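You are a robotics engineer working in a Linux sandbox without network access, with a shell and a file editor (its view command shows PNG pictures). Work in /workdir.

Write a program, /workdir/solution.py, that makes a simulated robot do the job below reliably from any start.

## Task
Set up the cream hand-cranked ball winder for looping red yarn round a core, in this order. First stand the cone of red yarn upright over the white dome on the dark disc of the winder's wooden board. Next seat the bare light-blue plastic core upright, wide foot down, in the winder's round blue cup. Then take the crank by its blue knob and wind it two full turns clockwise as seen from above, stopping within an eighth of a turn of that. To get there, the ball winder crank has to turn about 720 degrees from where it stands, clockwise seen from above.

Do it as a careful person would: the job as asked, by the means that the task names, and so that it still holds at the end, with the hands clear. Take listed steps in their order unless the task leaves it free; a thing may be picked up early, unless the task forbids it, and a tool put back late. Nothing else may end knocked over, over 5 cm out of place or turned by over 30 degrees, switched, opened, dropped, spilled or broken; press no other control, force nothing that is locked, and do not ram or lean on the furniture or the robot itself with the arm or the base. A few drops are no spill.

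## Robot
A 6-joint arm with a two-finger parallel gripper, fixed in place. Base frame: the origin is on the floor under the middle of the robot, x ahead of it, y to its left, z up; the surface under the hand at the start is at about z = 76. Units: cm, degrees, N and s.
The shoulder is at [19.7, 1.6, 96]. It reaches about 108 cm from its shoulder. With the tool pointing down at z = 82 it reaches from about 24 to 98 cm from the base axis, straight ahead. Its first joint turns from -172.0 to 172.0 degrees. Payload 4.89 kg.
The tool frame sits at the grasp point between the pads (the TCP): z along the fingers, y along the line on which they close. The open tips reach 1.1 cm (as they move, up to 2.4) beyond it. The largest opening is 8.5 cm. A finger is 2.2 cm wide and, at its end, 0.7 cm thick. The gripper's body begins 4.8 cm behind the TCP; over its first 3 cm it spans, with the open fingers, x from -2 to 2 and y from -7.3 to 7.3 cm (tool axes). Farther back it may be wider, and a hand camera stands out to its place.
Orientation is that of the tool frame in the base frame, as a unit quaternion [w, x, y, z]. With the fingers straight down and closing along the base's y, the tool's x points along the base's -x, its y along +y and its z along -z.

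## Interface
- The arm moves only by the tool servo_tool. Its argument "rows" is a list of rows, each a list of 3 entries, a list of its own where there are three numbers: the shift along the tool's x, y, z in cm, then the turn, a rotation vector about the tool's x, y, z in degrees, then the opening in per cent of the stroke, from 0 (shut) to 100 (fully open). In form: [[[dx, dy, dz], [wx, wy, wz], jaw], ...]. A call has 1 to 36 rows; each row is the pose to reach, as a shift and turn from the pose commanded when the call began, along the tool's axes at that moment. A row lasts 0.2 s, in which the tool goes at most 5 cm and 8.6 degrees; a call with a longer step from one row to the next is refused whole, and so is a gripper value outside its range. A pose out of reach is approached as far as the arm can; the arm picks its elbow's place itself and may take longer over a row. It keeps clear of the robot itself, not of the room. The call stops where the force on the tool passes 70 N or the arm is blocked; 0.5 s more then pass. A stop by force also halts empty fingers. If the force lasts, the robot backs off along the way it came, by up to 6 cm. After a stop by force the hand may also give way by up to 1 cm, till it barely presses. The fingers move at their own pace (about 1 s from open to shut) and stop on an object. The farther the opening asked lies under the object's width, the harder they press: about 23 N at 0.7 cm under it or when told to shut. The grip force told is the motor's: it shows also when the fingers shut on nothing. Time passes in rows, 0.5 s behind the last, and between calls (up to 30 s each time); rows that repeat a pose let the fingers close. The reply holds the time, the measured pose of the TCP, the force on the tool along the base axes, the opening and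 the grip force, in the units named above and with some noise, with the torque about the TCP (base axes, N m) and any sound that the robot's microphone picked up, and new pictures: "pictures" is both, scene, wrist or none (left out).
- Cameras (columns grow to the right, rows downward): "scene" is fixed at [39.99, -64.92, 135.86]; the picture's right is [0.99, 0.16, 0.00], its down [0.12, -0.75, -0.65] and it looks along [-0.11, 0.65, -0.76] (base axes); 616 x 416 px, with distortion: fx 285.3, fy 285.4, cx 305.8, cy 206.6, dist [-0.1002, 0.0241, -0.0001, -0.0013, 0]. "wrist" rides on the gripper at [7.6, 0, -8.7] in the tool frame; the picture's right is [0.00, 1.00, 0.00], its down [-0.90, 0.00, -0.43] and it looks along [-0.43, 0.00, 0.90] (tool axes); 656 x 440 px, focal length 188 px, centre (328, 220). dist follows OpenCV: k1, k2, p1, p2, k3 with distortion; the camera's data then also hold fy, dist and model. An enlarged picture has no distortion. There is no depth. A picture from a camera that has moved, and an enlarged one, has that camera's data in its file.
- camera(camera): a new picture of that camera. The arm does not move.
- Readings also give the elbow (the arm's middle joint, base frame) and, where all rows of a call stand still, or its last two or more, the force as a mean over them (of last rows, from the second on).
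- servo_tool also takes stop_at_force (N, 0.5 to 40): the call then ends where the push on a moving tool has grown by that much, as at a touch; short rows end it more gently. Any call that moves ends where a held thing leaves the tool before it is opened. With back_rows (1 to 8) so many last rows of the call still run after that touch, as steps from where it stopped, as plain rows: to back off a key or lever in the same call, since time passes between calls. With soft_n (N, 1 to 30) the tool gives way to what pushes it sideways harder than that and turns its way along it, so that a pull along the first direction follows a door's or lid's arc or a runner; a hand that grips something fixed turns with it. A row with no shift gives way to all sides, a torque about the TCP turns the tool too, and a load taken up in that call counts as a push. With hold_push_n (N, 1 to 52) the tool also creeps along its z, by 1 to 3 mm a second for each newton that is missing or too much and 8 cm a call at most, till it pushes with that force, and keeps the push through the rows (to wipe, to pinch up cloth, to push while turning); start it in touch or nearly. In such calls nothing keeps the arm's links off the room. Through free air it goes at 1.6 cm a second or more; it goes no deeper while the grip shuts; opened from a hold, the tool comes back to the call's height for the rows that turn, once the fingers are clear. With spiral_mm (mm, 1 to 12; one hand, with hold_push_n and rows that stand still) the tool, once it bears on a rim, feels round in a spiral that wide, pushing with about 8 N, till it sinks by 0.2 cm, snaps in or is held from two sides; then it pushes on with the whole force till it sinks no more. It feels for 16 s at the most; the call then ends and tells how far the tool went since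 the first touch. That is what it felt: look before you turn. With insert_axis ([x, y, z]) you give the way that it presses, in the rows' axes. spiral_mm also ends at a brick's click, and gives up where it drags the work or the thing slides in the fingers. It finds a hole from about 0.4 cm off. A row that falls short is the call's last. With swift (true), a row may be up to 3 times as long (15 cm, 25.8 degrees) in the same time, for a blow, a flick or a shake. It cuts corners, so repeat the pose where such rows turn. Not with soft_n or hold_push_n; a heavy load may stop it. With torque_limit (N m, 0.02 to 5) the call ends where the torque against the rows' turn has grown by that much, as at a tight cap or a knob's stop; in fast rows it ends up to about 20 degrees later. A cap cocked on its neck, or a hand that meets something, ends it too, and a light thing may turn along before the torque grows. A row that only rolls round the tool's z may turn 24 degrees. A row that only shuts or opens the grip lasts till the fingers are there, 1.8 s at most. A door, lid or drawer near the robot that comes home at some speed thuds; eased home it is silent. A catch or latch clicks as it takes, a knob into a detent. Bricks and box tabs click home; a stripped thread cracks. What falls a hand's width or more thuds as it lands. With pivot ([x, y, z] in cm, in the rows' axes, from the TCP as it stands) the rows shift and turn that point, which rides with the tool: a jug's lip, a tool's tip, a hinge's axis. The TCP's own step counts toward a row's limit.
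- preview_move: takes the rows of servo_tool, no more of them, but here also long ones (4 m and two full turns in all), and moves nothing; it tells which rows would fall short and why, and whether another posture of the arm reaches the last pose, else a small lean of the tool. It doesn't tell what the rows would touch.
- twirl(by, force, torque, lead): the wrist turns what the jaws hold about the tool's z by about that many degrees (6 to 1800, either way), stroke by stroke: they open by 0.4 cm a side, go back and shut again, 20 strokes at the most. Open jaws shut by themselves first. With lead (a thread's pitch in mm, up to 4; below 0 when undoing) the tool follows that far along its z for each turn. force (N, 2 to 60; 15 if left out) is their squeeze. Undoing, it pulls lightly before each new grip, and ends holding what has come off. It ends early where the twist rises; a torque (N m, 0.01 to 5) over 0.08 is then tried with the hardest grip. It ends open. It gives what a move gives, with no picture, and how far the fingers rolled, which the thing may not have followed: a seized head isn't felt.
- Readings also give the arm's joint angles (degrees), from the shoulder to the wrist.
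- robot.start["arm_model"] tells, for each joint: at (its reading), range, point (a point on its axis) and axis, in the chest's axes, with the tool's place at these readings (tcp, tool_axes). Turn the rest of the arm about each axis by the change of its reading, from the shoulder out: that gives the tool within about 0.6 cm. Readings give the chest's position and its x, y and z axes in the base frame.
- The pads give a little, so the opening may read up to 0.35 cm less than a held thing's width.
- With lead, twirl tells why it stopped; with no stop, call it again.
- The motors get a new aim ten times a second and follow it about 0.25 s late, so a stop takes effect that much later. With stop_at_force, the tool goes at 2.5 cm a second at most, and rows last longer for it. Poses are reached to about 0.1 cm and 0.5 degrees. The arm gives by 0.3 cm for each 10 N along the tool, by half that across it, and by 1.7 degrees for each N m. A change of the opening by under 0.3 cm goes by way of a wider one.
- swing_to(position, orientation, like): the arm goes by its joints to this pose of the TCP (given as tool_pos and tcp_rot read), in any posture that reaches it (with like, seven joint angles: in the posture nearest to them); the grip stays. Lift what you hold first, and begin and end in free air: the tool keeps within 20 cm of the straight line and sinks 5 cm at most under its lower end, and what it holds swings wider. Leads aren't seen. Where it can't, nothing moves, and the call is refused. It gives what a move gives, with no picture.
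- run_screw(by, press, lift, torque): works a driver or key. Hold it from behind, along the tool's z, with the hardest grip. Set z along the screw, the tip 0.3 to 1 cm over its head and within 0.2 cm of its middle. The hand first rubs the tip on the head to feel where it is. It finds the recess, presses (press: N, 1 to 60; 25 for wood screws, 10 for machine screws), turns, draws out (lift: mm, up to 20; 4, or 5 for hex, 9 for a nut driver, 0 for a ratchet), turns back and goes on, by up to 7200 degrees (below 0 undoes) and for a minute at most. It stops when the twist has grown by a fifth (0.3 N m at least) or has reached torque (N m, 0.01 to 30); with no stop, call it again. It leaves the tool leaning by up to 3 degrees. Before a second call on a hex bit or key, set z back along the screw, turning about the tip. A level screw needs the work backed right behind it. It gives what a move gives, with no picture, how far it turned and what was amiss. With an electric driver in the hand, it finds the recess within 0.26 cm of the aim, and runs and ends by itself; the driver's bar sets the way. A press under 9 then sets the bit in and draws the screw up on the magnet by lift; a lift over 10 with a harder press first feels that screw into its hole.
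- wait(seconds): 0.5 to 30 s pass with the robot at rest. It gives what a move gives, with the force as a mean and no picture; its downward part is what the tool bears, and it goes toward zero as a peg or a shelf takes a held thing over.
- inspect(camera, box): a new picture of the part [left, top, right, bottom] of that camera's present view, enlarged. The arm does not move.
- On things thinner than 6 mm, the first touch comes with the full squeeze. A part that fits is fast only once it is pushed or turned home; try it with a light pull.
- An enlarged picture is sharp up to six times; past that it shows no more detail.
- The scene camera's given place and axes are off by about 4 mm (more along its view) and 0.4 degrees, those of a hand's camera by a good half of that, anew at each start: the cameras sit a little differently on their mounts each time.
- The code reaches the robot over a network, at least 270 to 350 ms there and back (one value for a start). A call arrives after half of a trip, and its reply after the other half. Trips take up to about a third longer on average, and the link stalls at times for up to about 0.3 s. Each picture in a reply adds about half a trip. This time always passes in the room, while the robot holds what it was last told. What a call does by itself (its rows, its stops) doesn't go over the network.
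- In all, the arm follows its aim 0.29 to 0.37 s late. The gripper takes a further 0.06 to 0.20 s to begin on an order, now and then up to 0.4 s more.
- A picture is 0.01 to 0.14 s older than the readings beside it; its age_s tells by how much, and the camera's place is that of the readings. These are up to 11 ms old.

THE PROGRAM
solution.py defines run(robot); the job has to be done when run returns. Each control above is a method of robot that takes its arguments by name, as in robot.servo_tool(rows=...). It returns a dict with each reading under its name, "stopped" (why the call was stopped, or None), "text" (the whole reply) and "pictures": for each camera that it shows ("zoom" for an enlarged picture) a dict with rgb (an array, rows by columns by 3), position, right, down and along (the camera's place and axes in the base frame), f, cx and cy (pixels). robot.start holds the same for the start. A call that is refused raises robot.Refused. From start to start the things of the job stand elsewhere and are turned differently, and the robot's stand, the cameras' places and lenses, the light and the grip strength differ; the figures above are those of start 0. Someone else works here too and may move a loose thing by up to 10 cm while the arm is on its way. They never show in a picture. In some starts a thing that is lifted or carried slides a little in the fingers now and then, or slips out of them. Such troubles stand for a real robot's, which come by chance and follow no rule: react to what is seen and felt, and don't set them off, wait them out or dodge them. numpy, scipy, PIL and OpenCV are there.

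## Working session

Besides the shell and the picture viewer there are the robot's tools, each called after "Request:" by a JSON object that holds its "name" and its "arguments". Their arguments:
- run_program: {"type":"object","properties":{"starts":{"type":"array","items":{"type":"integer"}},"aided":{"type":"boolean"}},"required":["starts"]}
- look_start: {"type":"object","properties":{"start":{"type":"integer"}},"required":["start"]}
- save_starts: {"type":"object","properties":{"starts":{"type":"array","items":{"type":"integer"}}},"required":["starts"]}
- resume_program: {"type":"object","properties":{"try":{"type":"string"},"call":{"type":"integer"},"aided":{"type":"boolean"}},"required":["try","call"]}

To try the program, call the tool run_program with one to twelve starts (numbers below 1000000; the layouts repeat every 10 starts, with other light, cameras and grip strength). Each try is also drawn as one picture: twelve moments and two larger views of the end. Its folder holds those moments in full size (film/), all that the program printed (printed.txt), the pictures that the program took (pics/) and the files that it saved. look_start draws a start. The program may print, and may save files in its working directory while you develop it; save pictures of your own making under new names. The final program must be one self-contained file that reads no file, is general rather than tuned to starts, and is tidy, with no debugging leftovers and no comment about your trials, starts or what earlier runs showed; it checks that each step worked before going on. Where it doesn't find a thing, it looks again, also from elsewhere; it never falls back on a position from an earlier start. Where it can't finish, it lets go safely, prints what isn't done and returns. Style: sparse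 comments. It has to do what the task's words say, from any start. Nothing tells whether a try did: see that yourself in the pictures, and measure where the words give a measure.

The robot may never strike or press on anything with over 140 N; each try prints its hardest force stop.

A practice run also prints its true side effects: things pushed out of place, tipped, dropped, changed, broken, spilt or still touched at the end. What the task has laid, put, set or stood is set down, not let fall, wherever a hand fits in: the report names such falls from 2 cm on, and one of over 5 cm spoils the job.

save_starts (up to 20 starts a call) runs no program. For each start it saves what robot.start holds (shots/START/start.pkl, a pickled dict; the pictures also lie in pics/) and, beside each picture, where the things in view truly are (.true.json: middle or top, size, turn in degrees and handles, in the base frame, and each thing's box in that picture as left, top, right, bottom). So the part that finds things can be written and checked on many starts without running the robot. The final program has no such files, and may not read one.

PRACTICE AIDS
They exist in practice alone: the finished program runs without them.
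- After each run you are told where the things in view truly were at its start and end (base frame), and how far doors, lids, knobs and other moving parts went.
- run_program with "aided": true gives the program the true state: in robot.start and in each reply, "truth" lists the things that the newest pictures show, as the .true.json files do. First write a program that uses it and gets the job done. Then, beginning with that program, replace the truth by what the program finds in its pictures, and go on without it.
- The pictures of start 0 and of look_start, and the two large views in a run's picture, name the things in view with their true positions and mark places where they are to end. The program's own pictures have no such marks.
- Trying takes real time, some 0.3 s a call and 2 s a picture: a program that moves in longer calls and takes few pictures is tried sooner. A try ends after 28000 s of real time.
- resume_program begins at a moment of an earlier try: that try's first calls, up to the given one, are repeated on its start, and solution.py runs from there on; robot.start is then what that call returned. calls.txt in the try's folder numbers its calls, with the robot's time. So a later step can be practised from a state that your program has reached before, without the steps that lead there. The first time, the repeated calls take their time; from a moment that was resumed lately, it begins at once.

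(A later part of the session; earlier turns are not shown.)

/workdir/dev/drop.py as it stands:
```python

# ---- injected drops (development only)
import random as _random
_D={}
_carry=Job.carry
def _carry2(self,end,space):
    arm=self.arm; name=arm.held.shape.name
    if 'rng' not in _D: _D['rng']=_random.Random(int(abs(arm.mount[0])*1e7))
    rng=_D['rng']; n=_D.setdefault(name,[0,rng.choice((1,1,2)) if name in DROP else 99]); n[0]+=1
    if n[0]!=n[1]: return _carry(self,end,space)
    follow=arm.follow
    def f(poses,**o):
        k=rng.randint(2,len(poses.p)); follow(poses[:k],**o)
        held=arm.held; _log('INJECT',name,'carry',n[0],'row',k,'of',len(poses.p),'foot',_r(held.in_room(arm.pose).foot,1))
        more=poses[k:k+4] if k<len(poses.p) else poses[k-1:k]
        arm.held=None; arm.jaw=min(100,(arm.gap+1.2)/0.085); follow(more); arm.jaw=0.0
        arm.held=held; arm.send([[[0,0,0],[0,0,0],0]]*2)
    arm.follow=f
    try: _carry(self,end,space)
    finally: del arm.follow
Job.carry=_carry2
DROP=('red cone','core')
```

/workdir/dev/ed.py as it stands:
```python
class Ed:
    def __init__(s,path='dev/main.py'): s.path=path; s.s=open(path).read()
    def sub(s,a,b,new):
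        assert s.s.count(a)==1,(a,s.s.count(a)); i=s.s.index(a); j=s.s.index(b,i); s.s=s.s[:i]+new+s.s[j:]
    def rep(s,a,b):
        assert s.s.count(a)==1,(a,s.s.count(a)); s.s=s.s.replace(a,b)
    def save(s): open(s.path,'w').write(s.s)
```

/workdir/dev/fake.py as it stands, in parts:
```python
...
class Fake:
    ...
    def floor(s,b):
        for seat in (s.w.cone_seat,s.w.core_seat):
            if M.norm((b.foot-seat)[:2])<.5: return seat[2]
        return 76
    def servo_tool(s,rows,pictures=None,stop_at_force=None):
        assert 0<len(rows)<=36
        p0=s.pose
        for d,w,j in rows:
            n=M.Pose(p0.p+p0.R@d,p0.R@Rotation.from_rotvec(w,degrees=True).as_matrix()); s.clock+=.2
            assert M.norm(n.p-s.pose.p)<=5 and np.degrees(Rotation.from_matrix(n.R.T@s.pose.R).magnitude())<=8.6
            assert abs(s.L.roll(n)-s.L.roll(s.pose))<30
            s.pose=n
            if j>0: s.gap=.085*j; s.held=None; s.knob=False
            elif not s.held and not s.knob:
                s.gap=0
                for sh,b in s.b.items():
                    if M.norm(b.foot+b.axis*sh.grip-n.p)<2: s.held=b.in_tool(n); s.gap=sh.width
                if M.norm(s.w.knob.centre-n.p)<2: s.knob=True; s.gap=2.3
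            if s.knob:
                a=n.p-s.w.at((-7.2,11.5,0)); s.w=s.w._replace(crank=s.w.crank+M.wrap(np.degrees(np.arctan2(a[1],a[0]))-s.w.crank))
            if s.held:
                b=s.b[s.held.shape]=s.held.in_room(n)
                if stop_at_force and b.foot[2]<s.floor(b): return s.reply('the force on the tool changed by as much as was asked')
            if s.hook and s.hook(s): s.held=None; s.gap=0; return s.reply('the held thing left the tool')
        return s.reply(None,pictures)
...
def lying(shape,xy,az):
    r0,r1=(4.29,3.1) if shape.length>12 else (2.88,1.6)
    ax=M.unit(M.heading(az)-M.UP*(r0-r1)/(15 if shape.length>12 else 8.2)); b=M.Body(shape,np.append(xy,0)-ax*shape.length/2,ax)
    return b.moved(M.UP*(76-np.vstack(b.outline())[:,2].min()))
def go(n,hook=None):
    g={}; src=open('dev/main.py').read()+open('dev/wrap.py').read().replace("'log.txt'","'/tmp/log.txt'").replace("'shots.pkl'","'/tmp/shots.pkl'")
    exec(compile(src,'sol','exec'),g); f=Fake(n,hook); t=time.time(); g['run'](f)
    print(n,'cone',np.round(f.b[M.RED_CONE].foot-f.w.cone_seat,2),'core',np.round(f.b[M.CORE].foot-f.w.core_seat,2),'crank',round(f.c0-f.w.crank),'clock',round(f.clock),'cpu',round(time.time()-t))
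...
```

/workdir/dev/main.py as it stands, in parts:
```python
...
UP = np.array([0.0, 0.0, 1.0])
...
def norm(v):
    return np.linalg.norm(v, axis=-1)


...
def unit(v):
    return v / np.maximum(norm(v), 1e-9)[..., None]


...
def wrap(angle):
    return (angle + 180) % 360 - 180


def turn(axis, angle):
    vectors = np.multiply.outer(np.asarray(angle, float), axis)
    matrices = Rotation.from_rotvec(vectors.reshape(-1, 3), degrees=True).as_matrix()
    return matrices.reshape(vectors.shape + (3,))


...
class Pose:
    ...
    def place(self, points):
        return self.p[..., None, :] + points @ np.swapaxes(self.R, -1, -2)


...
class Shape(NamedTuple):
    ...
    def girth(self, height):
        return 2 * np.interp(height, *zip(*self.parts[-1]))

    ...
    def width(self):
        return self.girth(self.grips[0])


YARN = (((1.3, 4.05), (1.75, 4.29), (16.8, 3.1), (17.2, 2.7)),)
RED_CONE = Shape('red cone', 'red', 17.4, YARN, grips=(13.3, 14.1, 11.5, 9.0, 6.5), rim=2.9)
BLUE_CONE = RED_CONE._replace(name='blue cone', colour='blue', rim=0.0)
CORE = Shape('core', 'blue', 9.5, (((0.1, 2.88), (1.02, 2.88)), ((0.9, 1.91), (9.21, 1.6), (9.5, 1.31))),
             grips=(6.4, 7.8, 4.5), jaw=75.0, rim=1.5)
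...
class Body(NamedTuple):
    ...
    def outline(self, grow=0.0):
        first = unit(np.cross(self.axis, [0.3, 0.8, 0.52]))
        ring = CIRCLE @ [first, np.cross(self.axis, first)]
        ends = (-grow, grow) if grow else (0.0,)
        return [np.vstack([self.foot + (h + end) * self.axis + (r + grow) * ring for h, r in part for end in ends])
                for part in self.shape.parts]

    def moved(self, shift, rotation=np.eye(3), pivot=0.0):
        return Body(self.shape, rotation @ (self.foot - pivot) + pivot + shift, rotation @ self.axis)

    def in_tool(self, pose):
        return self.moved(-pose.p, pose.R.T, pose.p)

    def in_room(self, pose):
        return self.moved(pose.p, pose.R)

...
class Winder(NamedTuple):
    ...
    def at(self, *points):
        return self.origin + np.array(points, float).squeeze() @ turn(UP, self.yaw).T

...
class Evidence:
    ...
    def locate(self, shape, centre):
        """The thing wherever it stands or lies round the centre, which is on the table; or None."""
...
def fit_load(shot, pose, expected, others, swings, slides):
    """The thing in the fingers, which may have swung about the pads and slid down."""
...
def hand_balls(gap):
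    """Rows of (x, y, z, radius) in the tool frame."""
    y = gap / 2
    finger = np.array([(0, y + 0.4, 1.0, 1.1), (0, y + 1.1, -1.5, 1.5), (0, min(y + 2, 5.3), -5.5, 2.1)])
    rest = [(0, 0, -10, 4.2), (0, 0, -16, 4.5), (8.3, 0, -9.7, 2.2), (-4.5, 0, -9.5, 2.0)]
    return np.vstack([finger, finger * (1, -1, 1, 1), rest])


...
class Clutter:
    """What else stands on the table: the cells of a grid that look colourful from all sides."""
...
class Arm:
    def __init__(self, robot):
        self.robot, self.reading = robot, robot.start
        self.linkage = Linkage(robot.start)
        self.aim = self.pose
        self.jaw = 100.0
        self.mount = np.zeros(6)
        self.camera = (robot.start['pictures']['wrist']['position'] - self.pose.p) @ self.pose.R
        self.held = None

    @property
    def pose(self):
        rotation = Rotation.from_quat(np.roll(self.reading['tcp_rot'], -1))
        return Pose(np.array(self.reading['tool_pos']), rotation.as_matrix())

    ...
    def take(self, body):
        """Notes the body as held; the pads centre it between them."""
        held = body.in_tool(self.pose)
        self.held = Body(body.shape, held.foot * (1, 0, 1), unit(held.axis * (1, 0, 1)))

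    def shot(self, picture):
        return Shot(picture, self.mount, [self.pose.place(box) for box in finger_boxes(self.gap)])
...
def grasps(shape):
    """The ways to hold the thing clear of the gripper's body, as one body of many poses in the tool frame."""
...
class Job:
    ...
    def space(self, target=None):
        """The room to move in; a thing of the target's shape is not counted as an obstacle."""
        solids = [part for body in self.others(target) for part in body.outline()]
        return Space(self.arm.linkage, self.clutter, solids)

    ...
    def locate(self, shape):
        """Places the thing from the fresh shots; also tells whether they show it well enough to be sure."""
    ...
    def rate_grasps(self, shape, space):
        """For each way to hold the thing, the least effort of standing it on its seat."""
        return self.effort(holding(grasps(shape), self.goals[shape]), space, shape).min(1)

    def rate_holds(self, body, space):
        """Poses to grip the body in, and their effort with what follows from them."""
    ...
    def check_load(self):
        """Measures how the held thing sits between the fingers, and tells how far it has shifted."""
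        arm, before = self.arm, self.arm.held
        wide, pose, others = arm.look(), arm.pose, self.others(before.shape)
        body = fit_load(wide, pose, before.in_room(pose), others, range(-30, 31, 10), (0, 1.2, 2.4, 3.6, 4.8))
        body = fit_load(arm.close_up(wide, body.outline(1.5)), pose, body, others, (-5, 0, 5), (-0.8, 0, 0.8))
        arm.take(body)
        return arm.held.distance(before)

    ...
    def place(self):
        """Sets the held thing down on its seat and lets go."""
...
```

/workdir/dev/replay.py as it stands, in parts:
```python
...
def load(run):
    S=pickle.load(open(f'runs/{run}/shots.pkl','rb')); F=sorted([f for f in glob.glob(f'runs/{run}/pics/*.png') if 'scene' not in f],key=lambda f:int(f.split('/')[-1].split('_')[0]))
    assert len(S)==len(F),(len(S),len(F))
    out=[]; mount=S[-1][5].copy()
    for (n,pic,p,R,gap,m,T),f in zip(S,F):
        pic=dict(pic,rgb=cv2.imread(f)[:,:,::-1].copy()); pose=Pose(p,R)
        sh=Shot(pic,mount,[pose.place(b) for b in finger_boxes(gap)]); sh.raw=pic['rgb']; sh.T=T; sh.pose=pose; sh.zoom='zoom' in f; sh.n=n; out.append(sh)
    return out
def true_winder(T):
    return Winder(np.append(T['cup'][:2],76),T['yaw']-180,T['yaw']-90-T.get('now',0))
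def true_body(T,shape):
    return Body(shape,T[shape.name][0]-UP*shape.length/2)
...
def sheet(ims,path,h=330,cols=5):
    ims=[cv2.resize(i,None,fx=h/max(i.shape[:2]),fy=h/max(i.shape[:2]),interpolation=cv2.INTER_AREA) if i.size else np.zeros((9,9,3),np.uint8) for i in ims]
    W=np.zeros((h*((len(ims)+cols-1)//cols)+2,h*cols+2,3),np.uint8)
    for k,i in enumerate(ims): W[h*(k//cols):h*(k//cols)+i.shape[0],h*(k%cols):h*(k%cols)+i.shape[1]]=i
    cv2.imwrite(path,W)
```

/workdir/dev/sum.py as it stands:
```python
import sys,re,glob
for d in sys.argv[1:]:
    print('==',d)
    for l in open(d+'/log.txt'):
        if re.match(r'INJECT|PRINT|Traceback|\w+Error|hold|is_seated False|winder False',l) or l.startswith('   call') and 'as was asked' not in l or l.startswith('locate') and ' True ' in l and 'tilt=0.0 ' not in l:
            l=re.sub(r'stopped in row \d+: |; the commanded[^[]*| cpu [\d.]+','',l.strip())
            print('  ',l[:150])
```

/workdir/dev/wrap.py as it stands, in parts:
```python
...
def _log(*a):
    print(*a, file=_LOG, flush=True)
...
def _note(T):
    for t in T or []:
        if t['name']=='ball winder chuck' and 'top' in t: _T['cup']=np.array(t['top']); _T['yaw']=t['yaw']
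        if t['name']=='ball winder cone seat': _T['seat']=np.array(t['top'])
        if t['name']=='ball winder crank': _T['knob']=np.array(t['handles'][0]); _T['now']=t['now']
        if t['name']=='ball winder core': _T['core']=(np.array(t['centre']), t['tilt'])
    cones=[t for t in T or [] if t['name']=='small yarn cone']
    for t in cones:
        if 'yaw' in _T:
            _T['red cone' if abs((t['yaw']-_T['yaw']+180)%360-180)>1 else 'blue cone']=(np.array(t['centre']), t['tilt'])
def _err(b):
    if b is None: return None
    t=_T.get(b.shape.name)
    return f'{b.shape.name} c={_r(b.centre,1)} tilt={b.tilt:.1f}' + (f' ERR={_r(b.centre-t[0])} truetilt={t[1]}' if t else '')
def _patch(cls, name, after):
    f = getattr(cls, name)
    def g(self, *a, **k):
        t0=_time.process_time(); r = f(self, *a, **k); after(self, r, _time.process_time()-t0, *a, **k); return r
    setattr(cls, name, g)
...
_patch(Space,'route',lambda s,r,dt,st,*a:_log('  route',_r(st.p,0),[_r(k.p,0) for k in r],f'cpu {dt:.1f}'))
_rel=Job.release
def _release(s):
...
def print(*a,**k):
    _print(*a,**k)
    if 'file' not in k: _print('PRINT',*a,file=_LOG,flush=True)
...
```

```bash
cd /workdir; python - <<'E'
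import sys; sys.path.insert(0,'dev')
from ed import Ed
e=Ed('dev/fake.py')
e.rep("if M.norm(b.foot+b.axis*sh.grip-n.p)<2: s.held=b.in_tool(n); s.gap=sh.width","h=(n.p-b.foot)@b.axis\n                    if M.norm(b.foot+b.axis*h-n.p)<2 and 0<h<sh.length: s.held=b.in_tool(n); s.gap=sh.girth(h)-.1")
e.rep("if stop_at_force and b.foot[2]<s.floor(b)","if stop_at_force and (b.foot[2]<s.floor(b) if b.tilt<20 else b.bottom<75.9)")
e.save()
E
cat > dev/t13.py <<'E'
import sys,time; sys.path.insert(0,'dev')
from replay import *
class R: pass
def job(run,upto=None):
    S=load(run)
    if upto: S=[s for s in S if s.n<=upto]
    r=R(); r.start=pickle.load(open(f'shots/{int(run.split("start")[1])%40}/start.pkl','rb'))
    j=Job(r); j.winder=W=true_winder(S[-1].T); j.views=[s for s in S if not s.zoom]
    j.clutter=Clutter(W,j.views); j.goals={RED_CONE:Body(RED_CONE,W.cone_seat),CORE:Body(CORE,W.core_seat)}
    for sh in (RED_CONE,BLUE_CONE,CORE): j.bodies[sh]=true_body(S[-1].T,sh)
    j.arm.aim=S[-1].pose
    return j
def show(j,bodies=(),pose=None,shape=None):
    sp=j.space(shape); h=(sp.distance==0).sum(-1); im=cv2.applyColorMap(np.clip(h*14,0,255).astype(np.uint8),cv2.COLORMAP_JET); im=cv2.resize(im,None,fx=6,fy=6,interpolation=0)
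    P=lambda q:np.rint(((q-sp.corner)[...,1::-1]+.5)*6).astype(np.int32)
    for b in bodies:
        for part in b.outline(): cv2.polylines(im,[cv2.convexHull(P(part))],True,(255,255,255))
    if pose is not None:
        B=hand_balls(.085*shape.jaw)
        for c,r in zip(pose.place(B[:,:3]),B[:,3]): cv2.circle(im,tuple(P(c).tolist()),int(r*6),(255,0,255))
    return im[120:660,240:780]
if __name__=='__main__':
    ims=[]
    for run,upto,sh in (('012_start30',40,RED_CONE),('012_start31',None,RED_CONE),('012_start35',None,RED_CONE),('012_start33',89,CORE)):
        t=time.time(); j=job(run,upto); j.fresh=j.views[-2:]; b=j.locate(sh)[0]
        poses,cost=j.rate_holds(b,j.space(sh)); i=np.unravel_index(cost.argmin(),cost.shape); w=grasps(sh)
        print(run,len(j.views),'cost',cost.min().round(1),'h',norm(w.foot[i[0]]).round(1),'pitch',np.degrees(np.arctan2(w.axis[i[0],0],-w.axis[i[0],2])).round(),'lean',np.degrees(np.arccos(-poses[i].z[2])).round(),'seat',j.rate_grasps(sh,j.space(sh))[i[0]].round(1),j.rate_grasps(sh,j.space(sh)).min().round(1),round(time.time()-t,1))
        ims.append(show(j,[b],poses[i],sh))
    sheet(ims,'/tmp/a.png',h=480,cols=4)
E
python dev/t13.py; python dev/fake.py 0 1 4
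```

```text
012_start30 12 cost 50.1 h 11.5 pitch -92.0 lean 1.0 seat 1589.1 0.0 2.6
012_start31 13 cost 65.0 h 6.5 pitch -92.0 lean 15.0 seat 2870.7 0.0 2.4
012_start35 19 cost 51.2 h 9.0 pitch -92.0 lean 2.0 seat 3060.4 0.0 3.5
012_start33 25 cost 157.9 h 4.5 pitch 92.0 lean 50.0 seat 21.2 0.0 5.6
Done: the crank has turned 720 degrees.
0 cone [ 0.05 -0.01 -0.05] core [-0.06  0.01 -0.06] crank 720 clock 178 cpu 27
Done: the crank has turned 720 degrees.
1 cone [-0.04  0.01 -0.3 ] core [ 0.02  0.02 -0.1 ] crank 720 clock 186 cpu 26
Done: the crank has turned 720 degrees.
4 cone [ 0.05 -0.   -0.03] core [-0.05 -0.01 -0.13] crank 720 clock 174 cpu 27
```

View /tmp/a.png

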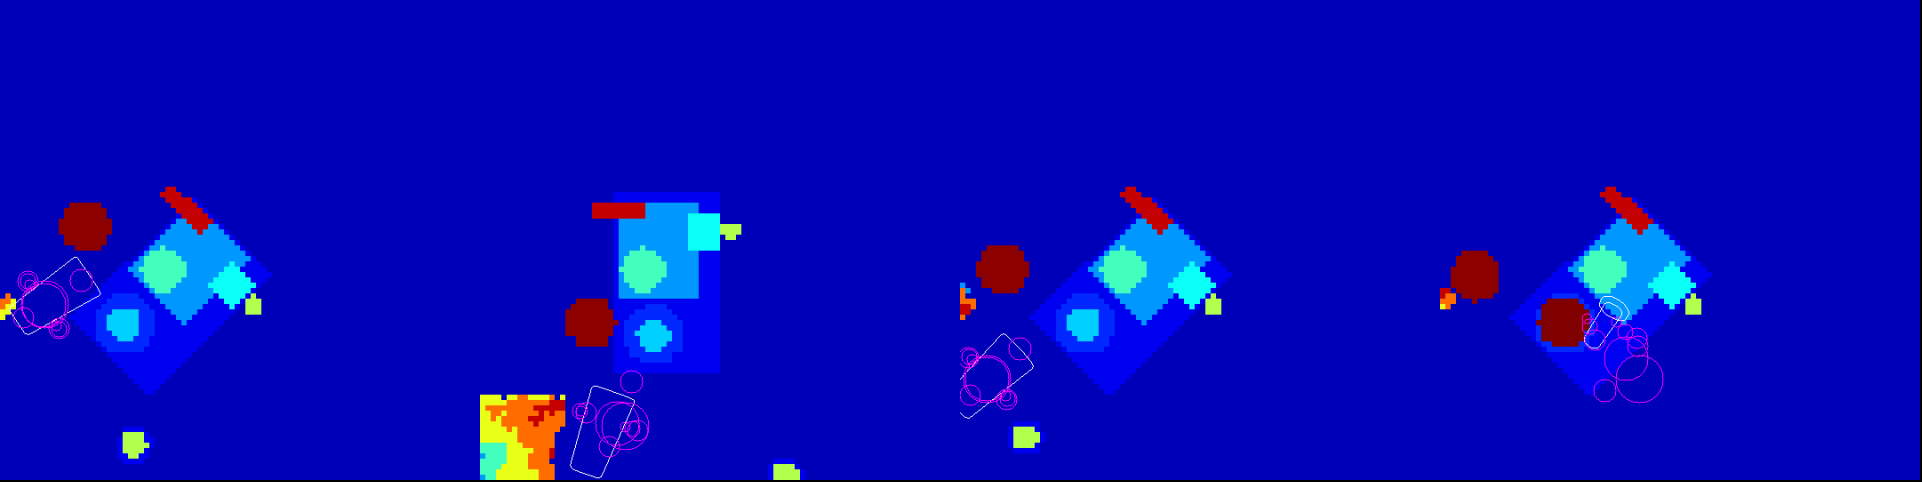

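```bash
cd /workdir; sed -i 's/return im\[120:660,240:780\]/return im[280:840,40:600]/' dev/t13.py; python dev/t13.py
```

```text
012_start30 12 cost 50.1 h 11.5 pitch -92.0 lean 1.0 seat 1589.1 0.0 2.8
012_start31 13 cost 65.0 h 6.5 pitch -92.0 lean 15.0 seat 2870.7 0.0 2.3
012_start35 19 cost 51.2 h 9.0 pitch -92.0 lean 2.0 seat 3060.4 0.0 2.9
012_start33 25 cost 157.9 h 4.5 pitch 92.0 lean 50.0 seat 21.2 0.0 5.3
```

View /tmp/a.png

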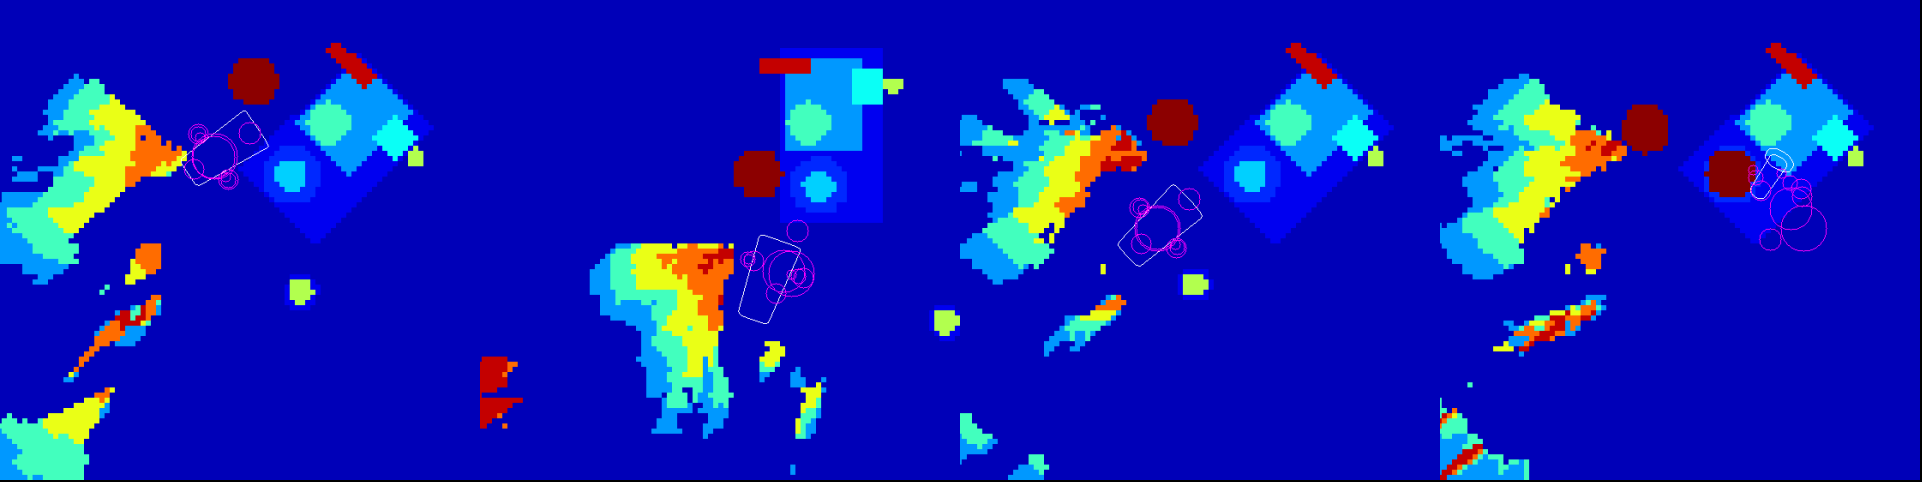

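```bash
cd /workdir; cat > dev/t9.py <<'E'
import sys,re,time; sys.path.insert(0,'dev')
from replay import *
class A:
    take=Arm.take
    def look(s): return s.wide
    def close_up(s,w,p): return s.sh
class J:
    def others(s,shape): return s.o
for run in sys.argv[1:]:
    S=load(run); W=true_winder(S[-1].T); print(run)
    held=None
    for line in open(f'runs/{run}/log.txt'):
        if line.startswith('picked'):
            a,b=[np.array(eval(x)) for x in re.findall(r'\[[^]]*\]',line)]; held=Body(CORE if ' gap 3' in line else RED_CONE,a,unit(b))
        if line.startswith('load call'):
            n=int(line.split()[2]); sh=[s for s in S if s.n==n][-1]
            j=J(); j.arm=A(); j.arm.sh=sh; j.arm.pose=sh.pose; j.arm.wide=[s for s in S if s.n<=n and not s.zoom][-1]
            j.o=[b for b in [W.cup,W.knob,true_body(sh.T,RED_CONE),true_body(S[-1].T,BLUE_CONE)] if b.shape!=held.shape]
            out=[]; t0=time.time(); tc,tt=sh.T[held.shape.name]
            for sl,an in ((0,0),(1.5,0),(0,-8),(3,20)):
                j.arm.held=held.in_room(sh.pose).moved(sl*UP).moved(0,turn(sh.pose.R[:,1],an),sh.pose.p).in_tool(sh.pose)
                Job.check_load(j); b=j.arm.held.in_room(sh.pose); d=b.centre-tc
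                out.append(f'{norm(d[:2]):.2f}/{d[2]:+.1f}/{b.tilt-tt:+.0f}')
            print('  ',held.shape.name[:4],n,*out,round((time.time()-t0)/4,1))
E
(python dev/t9.py 012_start35 012_start36 012_start34 011_start21 > /tmp/o1.txt &  python dev/t9.py 011_start22 011_start23 011_start24 011_start26 012_start37 > /tmp/o2.txt; wait); cat /tmp/o1.txt /tmp/o2.txt
```

```text
012_start35
   red  25 0.03/+0.3/+1 0.03/+0.3/+1 0.03/+0.3/+1 0.03/+0.3/+1 0.6
   red  28 0.17/+0.3/-1 0.17/+0.3/-1 0.17/+0.3/-1 0.17/+0.3/-1 0.6
   red  50 0.04/+0.3/+0 0.04/+0.3/+0 0.04/+0.3/+0 0.04/+0.3/+0 0.7
   red  53 1.61/-0.2/-15 1.76/-0.5/-15 1.51/-0.0/-16 3.53/+7.3/-3 0.7
   red  59 1.52/+0.1/-4 1.49/+0.1/-4 1.47/+0.1/-4 1.86/+7.8/+4 0.7
012_start36
   red  25 0.14/+0.3/+0 0.14/+0.3/+0 0.14/+0.3/+0 0.14/+0.3/+0 0.6
   red  43 0.10/+0.3/+1 0.10/+0.3/+1 0.10/+0.3/+1 0.10/+0.3/+1 0.6
   red  48 0.17/-0.0/-1 0.18/-0.0/-1 0.29/+0.1/+0 0.18/-0.2/-1 0.6
   red  57 0.18/+0.1/-3 0.22/+0.2/-3 0.14/+0.1/-2 0.08/-0.0/-0 0.6
   red  78 0.07/-1.0/+4 0.07/-1.0/+4 0.07/-1.0/+4 0.14/+0.3/+1 0.6
   red  81 0.09/+0.2/+0 0.09/+0.2/+0 0.09/+0.2/+0 0.09/+0.1/+0 0.6
   core 106 0.36/+0.4/+3 0.34/+0.4/+3 0.35/+0.4/+3 0.12/+0.2/+0 0.9
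   core 127 0.06/+0.1/+0 0.06/+0.1/+0 0.05/+0.1/+0 0.07/+0.1/+0 1.0
   core 130 0.06/-0.0/+0 0.06/-0.0/+0 0.06/-0.0/+0 0.05/+0.0/+0 0.9
012_start34
   red  24 0.07/+0.2/+0 0.07/+0.2/+0 0.07/+0.2/+0 0.07/+0.2/+0 0.7
   red  47 0.08/+0.3/+1 0.08/+0.3/+1 0.08/+0.3/+1 0.09/+0.3/+1 0.7
   red  50 0.08/+0.1/-1 0.08/+0.1/-1 0.10/+0.3/-1 0.08/+0.1/-1 0.7
   core 71 0.02/+0.1/+0 0.02/+0.1/+0 0.01/+0.1/+0 0.04/+0.1/+1 0.9
   core 74 0.03/+0.3/+3 0.04/+0.3/+3 0.03/+0.3/+3 0.02/+0.3/+3 0.9
   core 97 0.05/+0.1/-1 0.05/+0.1/-1 0.05/+0.1/-1 0.05/+0.1/-1 1.0
   core 100 0.10/+0.0/+0 0.10/+0.0/+0 0.10/+0.0/+0 0.10/-0.0/+0 1.0
011_start21
   red  27 0.06/+0.3/+1 0.07/+0.3/+1 0.07/+0.3/+1 0.06/+0.3/+1 0.7
   red  31 0.07/+0.3/-1 0.07/+0.3/-1 0.07/+0.3/-1 0.07/+0.3/-1 0.7
   core 59 0.03/+0.2/+1 0.03/+0.3/+1 0.02/+0.2/+1 0.04/+0.2/+0 0.9
   core 63 0.08/+0.1/+0 0.06/+0.1/-0 0.04/+0.1/-0 0.09/+0.1/+0 0.8
011_start22
   red  25 0.10/+0.2/+1 0.10/+0.2/+1 0.10/+0.2/+1 0.10/+0.2/+1 0.7
   red  28 0.39/-3.1/+6 0.39/-3.1/+6 0.39/-3.1/+6 0.03/+0.2/+0 0.7
   core 55 0.10/+0.1/+0 0.10/+0.1/+0 0.09/+0.1/+0 0.12/+0.1/+0 0.9
   core 58 0.07/-0.0/+0 0.08/-0.0/+0 0.07/-0.0/+0 0.08/-0.0/+0 0.9
011_start23
   red  26 0.31/-3.2/+6 0.31/-3.2/+6 0.31/-3.2/+6 0.11/+0.1/+1 0.6
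   red  29 0.34/-3.2/+4 0.34/-3.2/+4 0.35/-3.2/+4 0.07/+0.2/-1 0.7
   core 52 0.12/+0.1/+1 0.12/+0.1/+1 0.16/+0.2/+1 0.12/+0.1/+1 0.9
   core 55 0.03/+0.0/-0 0.03/+0.0/-0 0.04/+0.0/-0 0.06/-0.0/+0 1.0
011_start24
   red  25 0.03/-0.4/+2 0.13/+0.3/+0 0.13/+0.3/+0 0.14/+0.3/+0 0.7
   red  28 0.09/+0.2/+0 0.07/+0.2/+0 0.09/+0.2/+0 0.07/+0.3/+0 0.6
   core 49 0.19/+0.2/+1 0.20/+0.2/+1 0.18/+0.2/+0 0.15/+0.1/+0 1.0
   core 52 0.22/+0.4/+1 0.17/+0.3/+1 0.21/+0.4/+1 0.07/+0.2/-0 1.0
011_start26
   red  25 0.12/+0.2/+0 0.12/+0.2/+0 0.12/+0.2/+0 0.12/+0.2/+0 0.7
   red  28 0.33/-3.2/+6 0.33/-3.2/+6 0.33/-3.2/+6 0.08/+0.2/+0 0.7
   core 51 0.05/+0.2/+0 0.06/+0.2/+1 0.04/+0.2/+0 0.04/+0.2/+0 0.9
   core 54 0.07/+0.1/+2 0.03/+0.1/+1 0.07/+0.1/+2 0.03/+0.0/+1 0.9
012_start37
   red  24 0.02/+0.2/-1 0.02/+0.2/-1 0.02/+0.2/-1 0.02/+0.2/-1 0.7
   red  27 0.11/+0.0/-0 0.10/+0.0/-0 0.11/+0.0/-0 0.12/+0.0/+0 0.7
   red  51 10.25/-2.7/+92 10.25/-2.7/+92 10.24/-2.7/+92 10.25/-2.7/+92 0.7
   red  54 11.60/+7.3/+1 11.60/+7.3/+1 11.60/+7.3/+1 11.60/+7.3/+1 0.7
   core 74 0.21/-0.0/+1 0.19/+0.0/+1 0.15/+0.1/+0 0.26/-0.1/+2 0.9
   core 78 0.19/-0.0/-0 0.17/+0.0/-0 0.19/-0.0/-0 0.21/-0.0/-1 0.9
   core 86 0.58/+0.1/-4 0.58/+0.1/-4 0.56/+0.1/-5 0.57/+0.1/-4 0.8
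   core 128 0.33/+0.2/-5 0.35/+0.1/-5 0.34/+0.2/-5 0.34/+0.2/-5 0.8
```

```bash
cd /workdir; python - <<'E'
import glob,re,numpy as np
for f in sorted(glob.glob('runs/01[12]_*/log.txt')):
    out=[]
    for l in open(f):
        if l.startswith('picked'):
            g0=float(l.split()[4]); a=np.array(eval(re.findall(r'\[[^]]*\]',l)[0])); h0=np.linalg.norm(a); out.append(f'| g0 {g0} h {h0:.1f}')
        if l.startswith('load call'):
            br=re.findall(r'\[[^]]*\]',l); h=np.linalg.norm(eval(br[0])); err=eval(br[3]); g=float(l.split()[-1])
            out.append(f'({g-g0:+.2f},{h-h0+err[2]:+.1f})')
    print(f[5:16],*out)
E
grep -n -B12 -A6 'load call 51' runs/012_start37/log.txt | grep -v route | cut -c1-200
```

```text
011_start20 | g0 6.51 h 13.9 (+0.00,+0.0) (+0.00,+0.1) | g0 3.47 h 7.5 (+0.00,+0.1) (+0.00,+0.0)
011_start21 | g0 6.46 h 14.1 (+0.00,+0.0) (+0.00,+0.0) | g0 3.45 h 7.3 (+0.00,+0.0) (+0.00,+0.0)
011_start22 | g0 6.45 h 14.1 (+0.00,-0.1) (+0.00,-0.1) | g0 3.5 h 7.3 (+0.00,-0.0) (+0.00,-0.1)
011_start23 | g0 6.48 h 14.0 (+0.00,-0.1) (+0.00,-0.1) | g0 3.46 h 7.3 (+0.00,-0.0) (+0.00,-0.0)
011_start24 | g0 6.49 h 14.0 (+0.00,+0.1) (+0.00,-0.0) | g0 3.47 h 7.3 (+0.00,+0.0) (+0.00,+0.0)
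011_start25 | g0 6.53 h 14.1 (-0.36,+2.6) | g0 6.51 h 14.0 (+0.00,-0.0) (-0.06,+0.2) | g0 3.49 h 7.2 (+0.00,+0.0) (+0.00,+0.0)
011_start26 | g0 6.49 h 13.9 (+0.00,-0.0) (+0.00,-0.0) | g0 3.49 h 7.3 (+0.00,+0.0) (+0.00,-0.1)
011_start27 | g0 6.48 h 14.1 (+0.00,+0.0) (+0.00,+0.0) | g0 3.49 h 7.4 (+0.00,-0.0) (+0.00,+0.0)
011_start28 | g0 6.52 h 14.0 (-0.37,+2.3) | g0 6.43 h 14.3 (+0.00,+0.8) (-0.04,+0.2) | g0 3.48 h 7.3 (+0.00,+0.1) (+0.00,+0.1)
011_start29 | g0 6.48 h 14.2 (+0.00,-0.0) | g0 6.52 h 14.0 (-0.40,+2.6) (-0.40,+2.6) | g0 3.49 h 7.3 (+0.00,+0.1) (+0.00,-0.0)
012_start30 | g0 6.49 h 14.1 (+0.00,-0.0)
012_start31 | g0 6.51 h 14.0 (+0.00,+0.0) (+0.00,-0.1)
012_start32 | g0 6.45 h 14.0 (+0.00,-0.0) | g0 6.35 h 14.2 (+0.00,-0.2) (+0.00,+0.3) | g0 3.47 h 7.3 (+0.00,+0.1) | g0 3.5 h 7.3 (+0.00,-0.1) | g0 3.44 h 7.3 (+0.00,-0.1) (-0.06,+1.0)
012_start33 | g0 6.49 h 14.1 (+0.00,+0.0) | g0 6.56 h 14.1 (+0.00,-0.0) (+0.00,-0.0) | g0 3.48 h 7.3 (+0.00,-0.0) (+0.00,-0.0)
012_start34 | g0 6.55 h 14.1 (+0.00,+0.0) | g0 6.48 h 13.9 (+0.00,+0.1) (+0.00,+0.0) | g0 3.48 h 7.4 (+0.00,+0.0) (+0.00,+0.1) | g0 3.37 h 7.1 (+0.00,+0.1) (+0.00,+0.0)
012_start35 | g0 6.42 h 14.0 (+0.00,+0.0) (+0.00,+0.0) | g0 6.44 h 14.1 (+0.00,+0.2) (-0.65,+4.3) (-0.67,+4.9)
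012_start36 | g0 6.48 h 14.0 (-0.36,+2.7) | g0 6.5 h 14.0 (+0.00,+0.0) (-0.80,+1.8) (-0.90,+1.9) | g0 6.47 h 14.0 (+0.00,+0.0) (+0.00,+0.0) | g0 3.47 h 7.2 (+0.00,+0.1) | g0 3.49 h 7.4 (+0.00,+0.0) (+0.00,-0.0)
012_start37 | g0 6.53 h 14.1 (+0.00,+0.0) (+0.00,+0.0) | g0 6.45 h 14.3 (+0.00,-2.5) (+0.00,+7.4) | g0 3.47 h 7.2 (+0.00,+0.0) (-0.05,+0.4) (-0.16,+3.0) (-0.19,+3.2)
34-locate red cone [17, 18] red cone c=[49.3, -34.7, 79.3] tilt=95.9 ERR=[-8.98, 5.47, -5.37] truetilt=0 True [0.88] [0.88, 0.86, 0.73, 0.62] cpu 0.6
36-look_at [49.0, -35.0, 79.0] from [47.0, -37.0, 102.0] az=-140 lean=15 shot 19 call 39 cpu 0.3
37-locate red cone [17, 18, 19] red cone c=[51.0, -33.3, 79.6] tilt=94.0 ERR=[-7.34, 6.9, -5.05] truetilt=0 True [0.92] [0.92, 0.92, 0.62, 0.56] cpu 0.8
39-look_at [51.0, -33.0, 80.0] from [46.0, -38.0, 102.0] az=40 lean=10 shot 20 call 41 cpu 0.4
40-locate red cone [17, 18, 19, 20] red cone c=[51.0, -33.3, 79.7] tilt=93.6 ERR=[-7.27, 6.94, -5.04] truetilt=0 True [0.93] [0.93, 0.68, 0.63, 0.59] cpu 0.9
41-hold [46.9, -36.5, 79.3] az=38 lean=49 cpu 0.3
43-recheck call 44 red cone c=[50.8, -33.4, 79.7] tilt=93.9 ERR=[-7.46, 6.79, -5.04] truetilt=0 [0.98, 0.98, 0.98, 0.97] cpu 0.2
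44-recheck call 47 red cone c=[51.0, -33.2, 79.6] tilt=94.0 ERR=[-7.26, 7.02, -5.13] truetilt=0 [0.99, 0.99, 0.99, 0.98] cpu 0.3
45-picked call 48 gap 6.45 42.3 held [10.02, -0.0, 10.21] [-0.713, 0.0, -0.701]
46:load call 51 [9.96, -0.0, 10.48] [-0.69, 0.0, -0.724] red cone c=[50.3, -33.8, 82.0] tilt=92.1 ERR=[-8.04, 6.36, -2.7] truetilt=0 [0.99, 0.99, 0.99, 0.98] gap 6.45
47-setting [69.6, -25.8, 92.3] az=90 lean=44
49-load call 54 [9.9, -0.0, 10.49] [-0.686, 0.0, -0.728] red cone c=[61.1, -29.0, 92.0] tilt=0.3 ERR=[2.76, 11.24, 7.32] truetilt=0 [0.99, 0.99, 0.99, 0.98] gap 6.45
50-setting [69.6, -25.8, 92.3] az=90 lean=43
52-   call 58 t 160.4 stopped in row 15: the force on the tool changed by as much as was asked; the commanded pose now lies on the row's line, as far along as the tool got [] [69.58, -25.67, 92.19] [-
```

```bash
cd /workdir; cat > /tmp/e3.py <<'E'
import sys; sys.path.insert(0,'dev')
from ed import Ed
e=Ed()
e.sub("        body = fit_load(wide, pose, before.in_room(pose)","        arm.take(body)",'''        # The thing tapers, so the fingers close up as far as it slides.
        slide = np.clip((arm.held_gap - arm.gap) / before.shape.taper, 0, 5)
        body = before.in_room(pose).moved(-slide * UP)
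        body = fit_load(wide, pose, body, others, range(-30, 31, 10), {0, 0.2 * slide, -0.35 * slide, -0.7 * slide})
        body = fit_load(arm.close_up(wide, body.outline(1.5)), pose, body, others, (-8, 8), (0,))
''')
e.rep('''        self.held = Body(body.shape, held.foot * (1, 0, 1), unit(held.axis * (1, 0, 1)))
''','''        self.held = Body(body.shape, held.foot * (1, 0, 1), unit(held.axis * (1, 0, 1)))
        self.held_gap = self.gap
''')
e.rep('''        self.held = None

    @property
    def pose''','''        self.held = self.held_gap = None

    @property
    def pose''')
e.rep('''        return self.girth(self.grips[0])
''','''        return self.girth(self.grips[0])

    @property
    def taper(self):
        return self.girth(self.grips[0] - 1) - self.width
''')
e.save()
e=Ed('dev/t9.py')
e.rep("held=Body(CORE","g0=float(line.split()[4]); held=Body(CORE")
e.rep("((0,0),(1.5,0),(0,-8),(3,20))","((0,0),(.5,0),(-.5,-8),(0,20))")
e.rep("                Job.check_load(j);","                j.arm.held_gap=g0; j.arm.gap=float(line.split()[-1]); Job.check_load(j);")
e.rep("            print('  ',held","            if max(abs(float(x))/k for o in out for x,k in zip(o.split('/'),(.25,.6,3.5)))>1: print('  ',held")
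e.save()
E
python /tmp/e3.py; (python dev/t9.py 012_start3{2,3,4,5,6} 011_start2{0,1,2} > /tmp/o1.txt &  python dev/t9.py 011_start2{3,4,5,6,7,8,9} 012_start37 > /tmp/o2.txt; wait); cat /tmp/o1.txt /tmp/o2.txt
```

```text
012_start32
   red  51 0.36/-0.1/-1 0.36/-0.1/-1 0.36/-0.1/-1 0.36/-0.1/-1 0.8
012_start33
012_start34
012_start35
   red  53 1.68/-0.3/-15 1.65/-0.3/-15 1.59/-0.2/-15 1.70/-0.4/-15 0.5
   red  59 1.52/+0.1/-4 1.52/+0.1/-4 1.50/+0.1/-4 1.53/+0.1/-4 0.5
012_start36
   red  48 0.25/+0.7/-2 0.26/+0.7/-1 0.16/+0.0/-1 0.12/-0.1/-2 0.4
   red  57 0.22/+0.2/-3 0.20/+0.2/-3 0.41/-0.7/-2 0.13/+0.1/-2 0.5
   core 106 0.28/+0.3/+2 0.28/+0.3/+2 0.49/+0.1/+6 0.26/+0.3/+2 0.5
011_start20
011_start21
011_start22
011_start23
011_start24
011_start25
011_start26
011_start27
011_start28
   red  45 0.46/+0.2/-2 0.47/+0.2/-2 0.45/+0.2/-2 0.46/+0.2/-2 0.7
011_start29
012_start37
   red  51 10.24/-2.7/+92 10.24/-2.7/+91 10.24/-2.7/+92 10.24/-2.7/+92 0.7
   red  54 11.59/+7.3/+1 11.59/+7.3/+0 11.58/+7.3/+0 11.58/+7.3/+0 0.4
   core 86 0.56/+0.1/-5 0.56/+0.1/-5 0.56/+0.1/-5 0.58/+0.1/-4 0.6
   core 128 0.34/+0.2/-5 0.34/+0.2/-5 0.33/+0.2/-5 0.34/+0.2/-5 0.6
```

```bash
cd /workdir; python - <<'E'
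import sys; sys.path.insert(0,'dev')
from ed import Ed
e=Ed('dev/wrap.py')
e.rep("""            _T['red cone' if abs((t['yaw']-_T['yaw']+180)%360-180)>1 else 'blue cone']=(np.array(t['centre']), t['tilt'])
""","""            blue=abs((t['yaw']-_T['yaw']+180)%360-180)<=1 and ('blue cone' not in _T or norm(_T['blue cone'][0]-t['centre'])<3)
            _T['blue cone' if blue else 'red cone']=(np.array(t['centre']), t['tilt'])
""")
e.rep("_rel=Job.release","_patch(Job,'park',lambda s,r,dt:_log('parked',[_err(b) for b in s.bodies.values()][-1],f'cpu {dt:.1f}'))\n_rel=Job.release")
e.save()
e=Ed('dev/sum.py'); e.rep("INJECT|","INJECT|parked|"); e.save()
E
cat > dev/t14.py <<'E'
import sys; sys.path.insert(0,'dev')
from fake import *
def mk(shape,uv,az,extra=None):
    st={'done':False}
    def hook(s):
        if not st['done'] and s.held and s.held.shape==shape and s.pose.p[2]>(93 if shape.length>12 else 88):
            st['done']=True; s.b[shape]=lying(shape,s.w.at((*uv,0))[:2],s.w.yaw+az)
            if extra: extra(s)
            return True
    return hook
n=int(sys.argv[1])
def knock(s): s.b[M.BLUE_CONE]=lying(M.BLUE_CONE,s.w.at((12,-22,0))[:2],s.w.yaw-30)
go(n,mk(M.RED_CONE,(30,5),float(sys.argv[2]),knock if len(sys.argv)>3 else None))
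E
python dev/t14.py 0 0; grep -E '^(hold|PRINT|parked|setting|Trace|\w+Error|  File)' /tmp/log.txt | cut -c1-170;  python dev/t14.py 4 20 k; grep -E '^(hold|PRINT|parked|setting|Trace|\w+Error|  File)' /tmp/log.txt | cut -c1-170
```

```text
Trying again: the red cone slipped out.
Trying again: the red cone needs another grip.
Done: the crank has turned 720 degrees.
0 cone [-0.06 -0.05 -0.  ] core [-0.01  0.05 -0.12] crank 720 clock 236 cpu 34
hold [38.3, -30.7, 89.3] az=120 lean=0 cpu 0.2
setting [66.1, -29.3, 91.0] az=150 lean=0
PRINT Trying again: the red cone slipped out.
hold [81.0, -40.0, 79.7] az=135 lean=2 cpu 0.1
PRINT Trying again: the red cone needs another grip.
parked red cone c=[79.4, -41.2, 79.3] tilt=94.5 ERR=[-0.01, -0.02, -0.07] truetilt=94 cpu 0.6
hold [79.3, -35.7, 79.0] az=91 lean=38 cpu 0.1
setting [66.0, -29.4, 91.9] az=60 lean=56
setting [66.0, -29.4, 91.9] az=60 lean=56
hold [88.8, -27.5, 82.4] az=-75 lean=8 cpu 0.1
setting [56.0, -22.0, 87.8] az=-90 lean=8
setting [56.0, -22.0, 87.7] az=-90 lean=9
PRINT Done: the crank has turned 720 degrees.
Trying again: the red cone slipped out.
Trying again: the red cone needs another grip.
Done: the crank has turned 720 degrees.
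4 cone [-0.02 -0.36 -0.21] core [-0.05 -0.01 -0.12] crank 720 clock 280 cpu 47
hold [45.1, -44.2, 89.3] az=120 lean=0 cpu 0.1
setting [66.1, -29.3, 91.0] az=150 lean=0
PRINT Trying again: the red cone slipped out.
hold [81.0, -39.9, 79.7] az=155 lean=2 cpu 0.1
PRINT Trying again: the red cone needs another grip.
parked red cone c=[83.6, -36.9, 79.3] tilt=94.5 ERR=[34.66, 9.24, -0.42] truetilt=95 cpu 0.6
hold [83.6, -31.5, 79.0] az=-90 lean=50 cpu 0.1
setting [66.1, -29.0, 92.2] az=-90 lean=42
setting [66.1, -28.9, 92.2] az=-90 lean=42
hold [73.5, -47.4, 82.4] az=30 lean=0 cpu 0.1
setting [55.8, -22.1, 87.8] az=15 lean=1
setting [55.8, -22.1, 87.7] az=15 lean=1
hold [50.2, -50.5, 79.4] az=105 lean=27 cpu 0.2
setting [57.3, -45.9, 89.2] az=150 lean=68
setting [57.3, -45.9, 89.2] az=150 lean=68
PRINT Done: the crank has turned 720 degrees.
```

```bash
cd /workdir; cat dev/main.py dev/wrap.py dev/drop.py > solution.py
```

```text
(no output)
```

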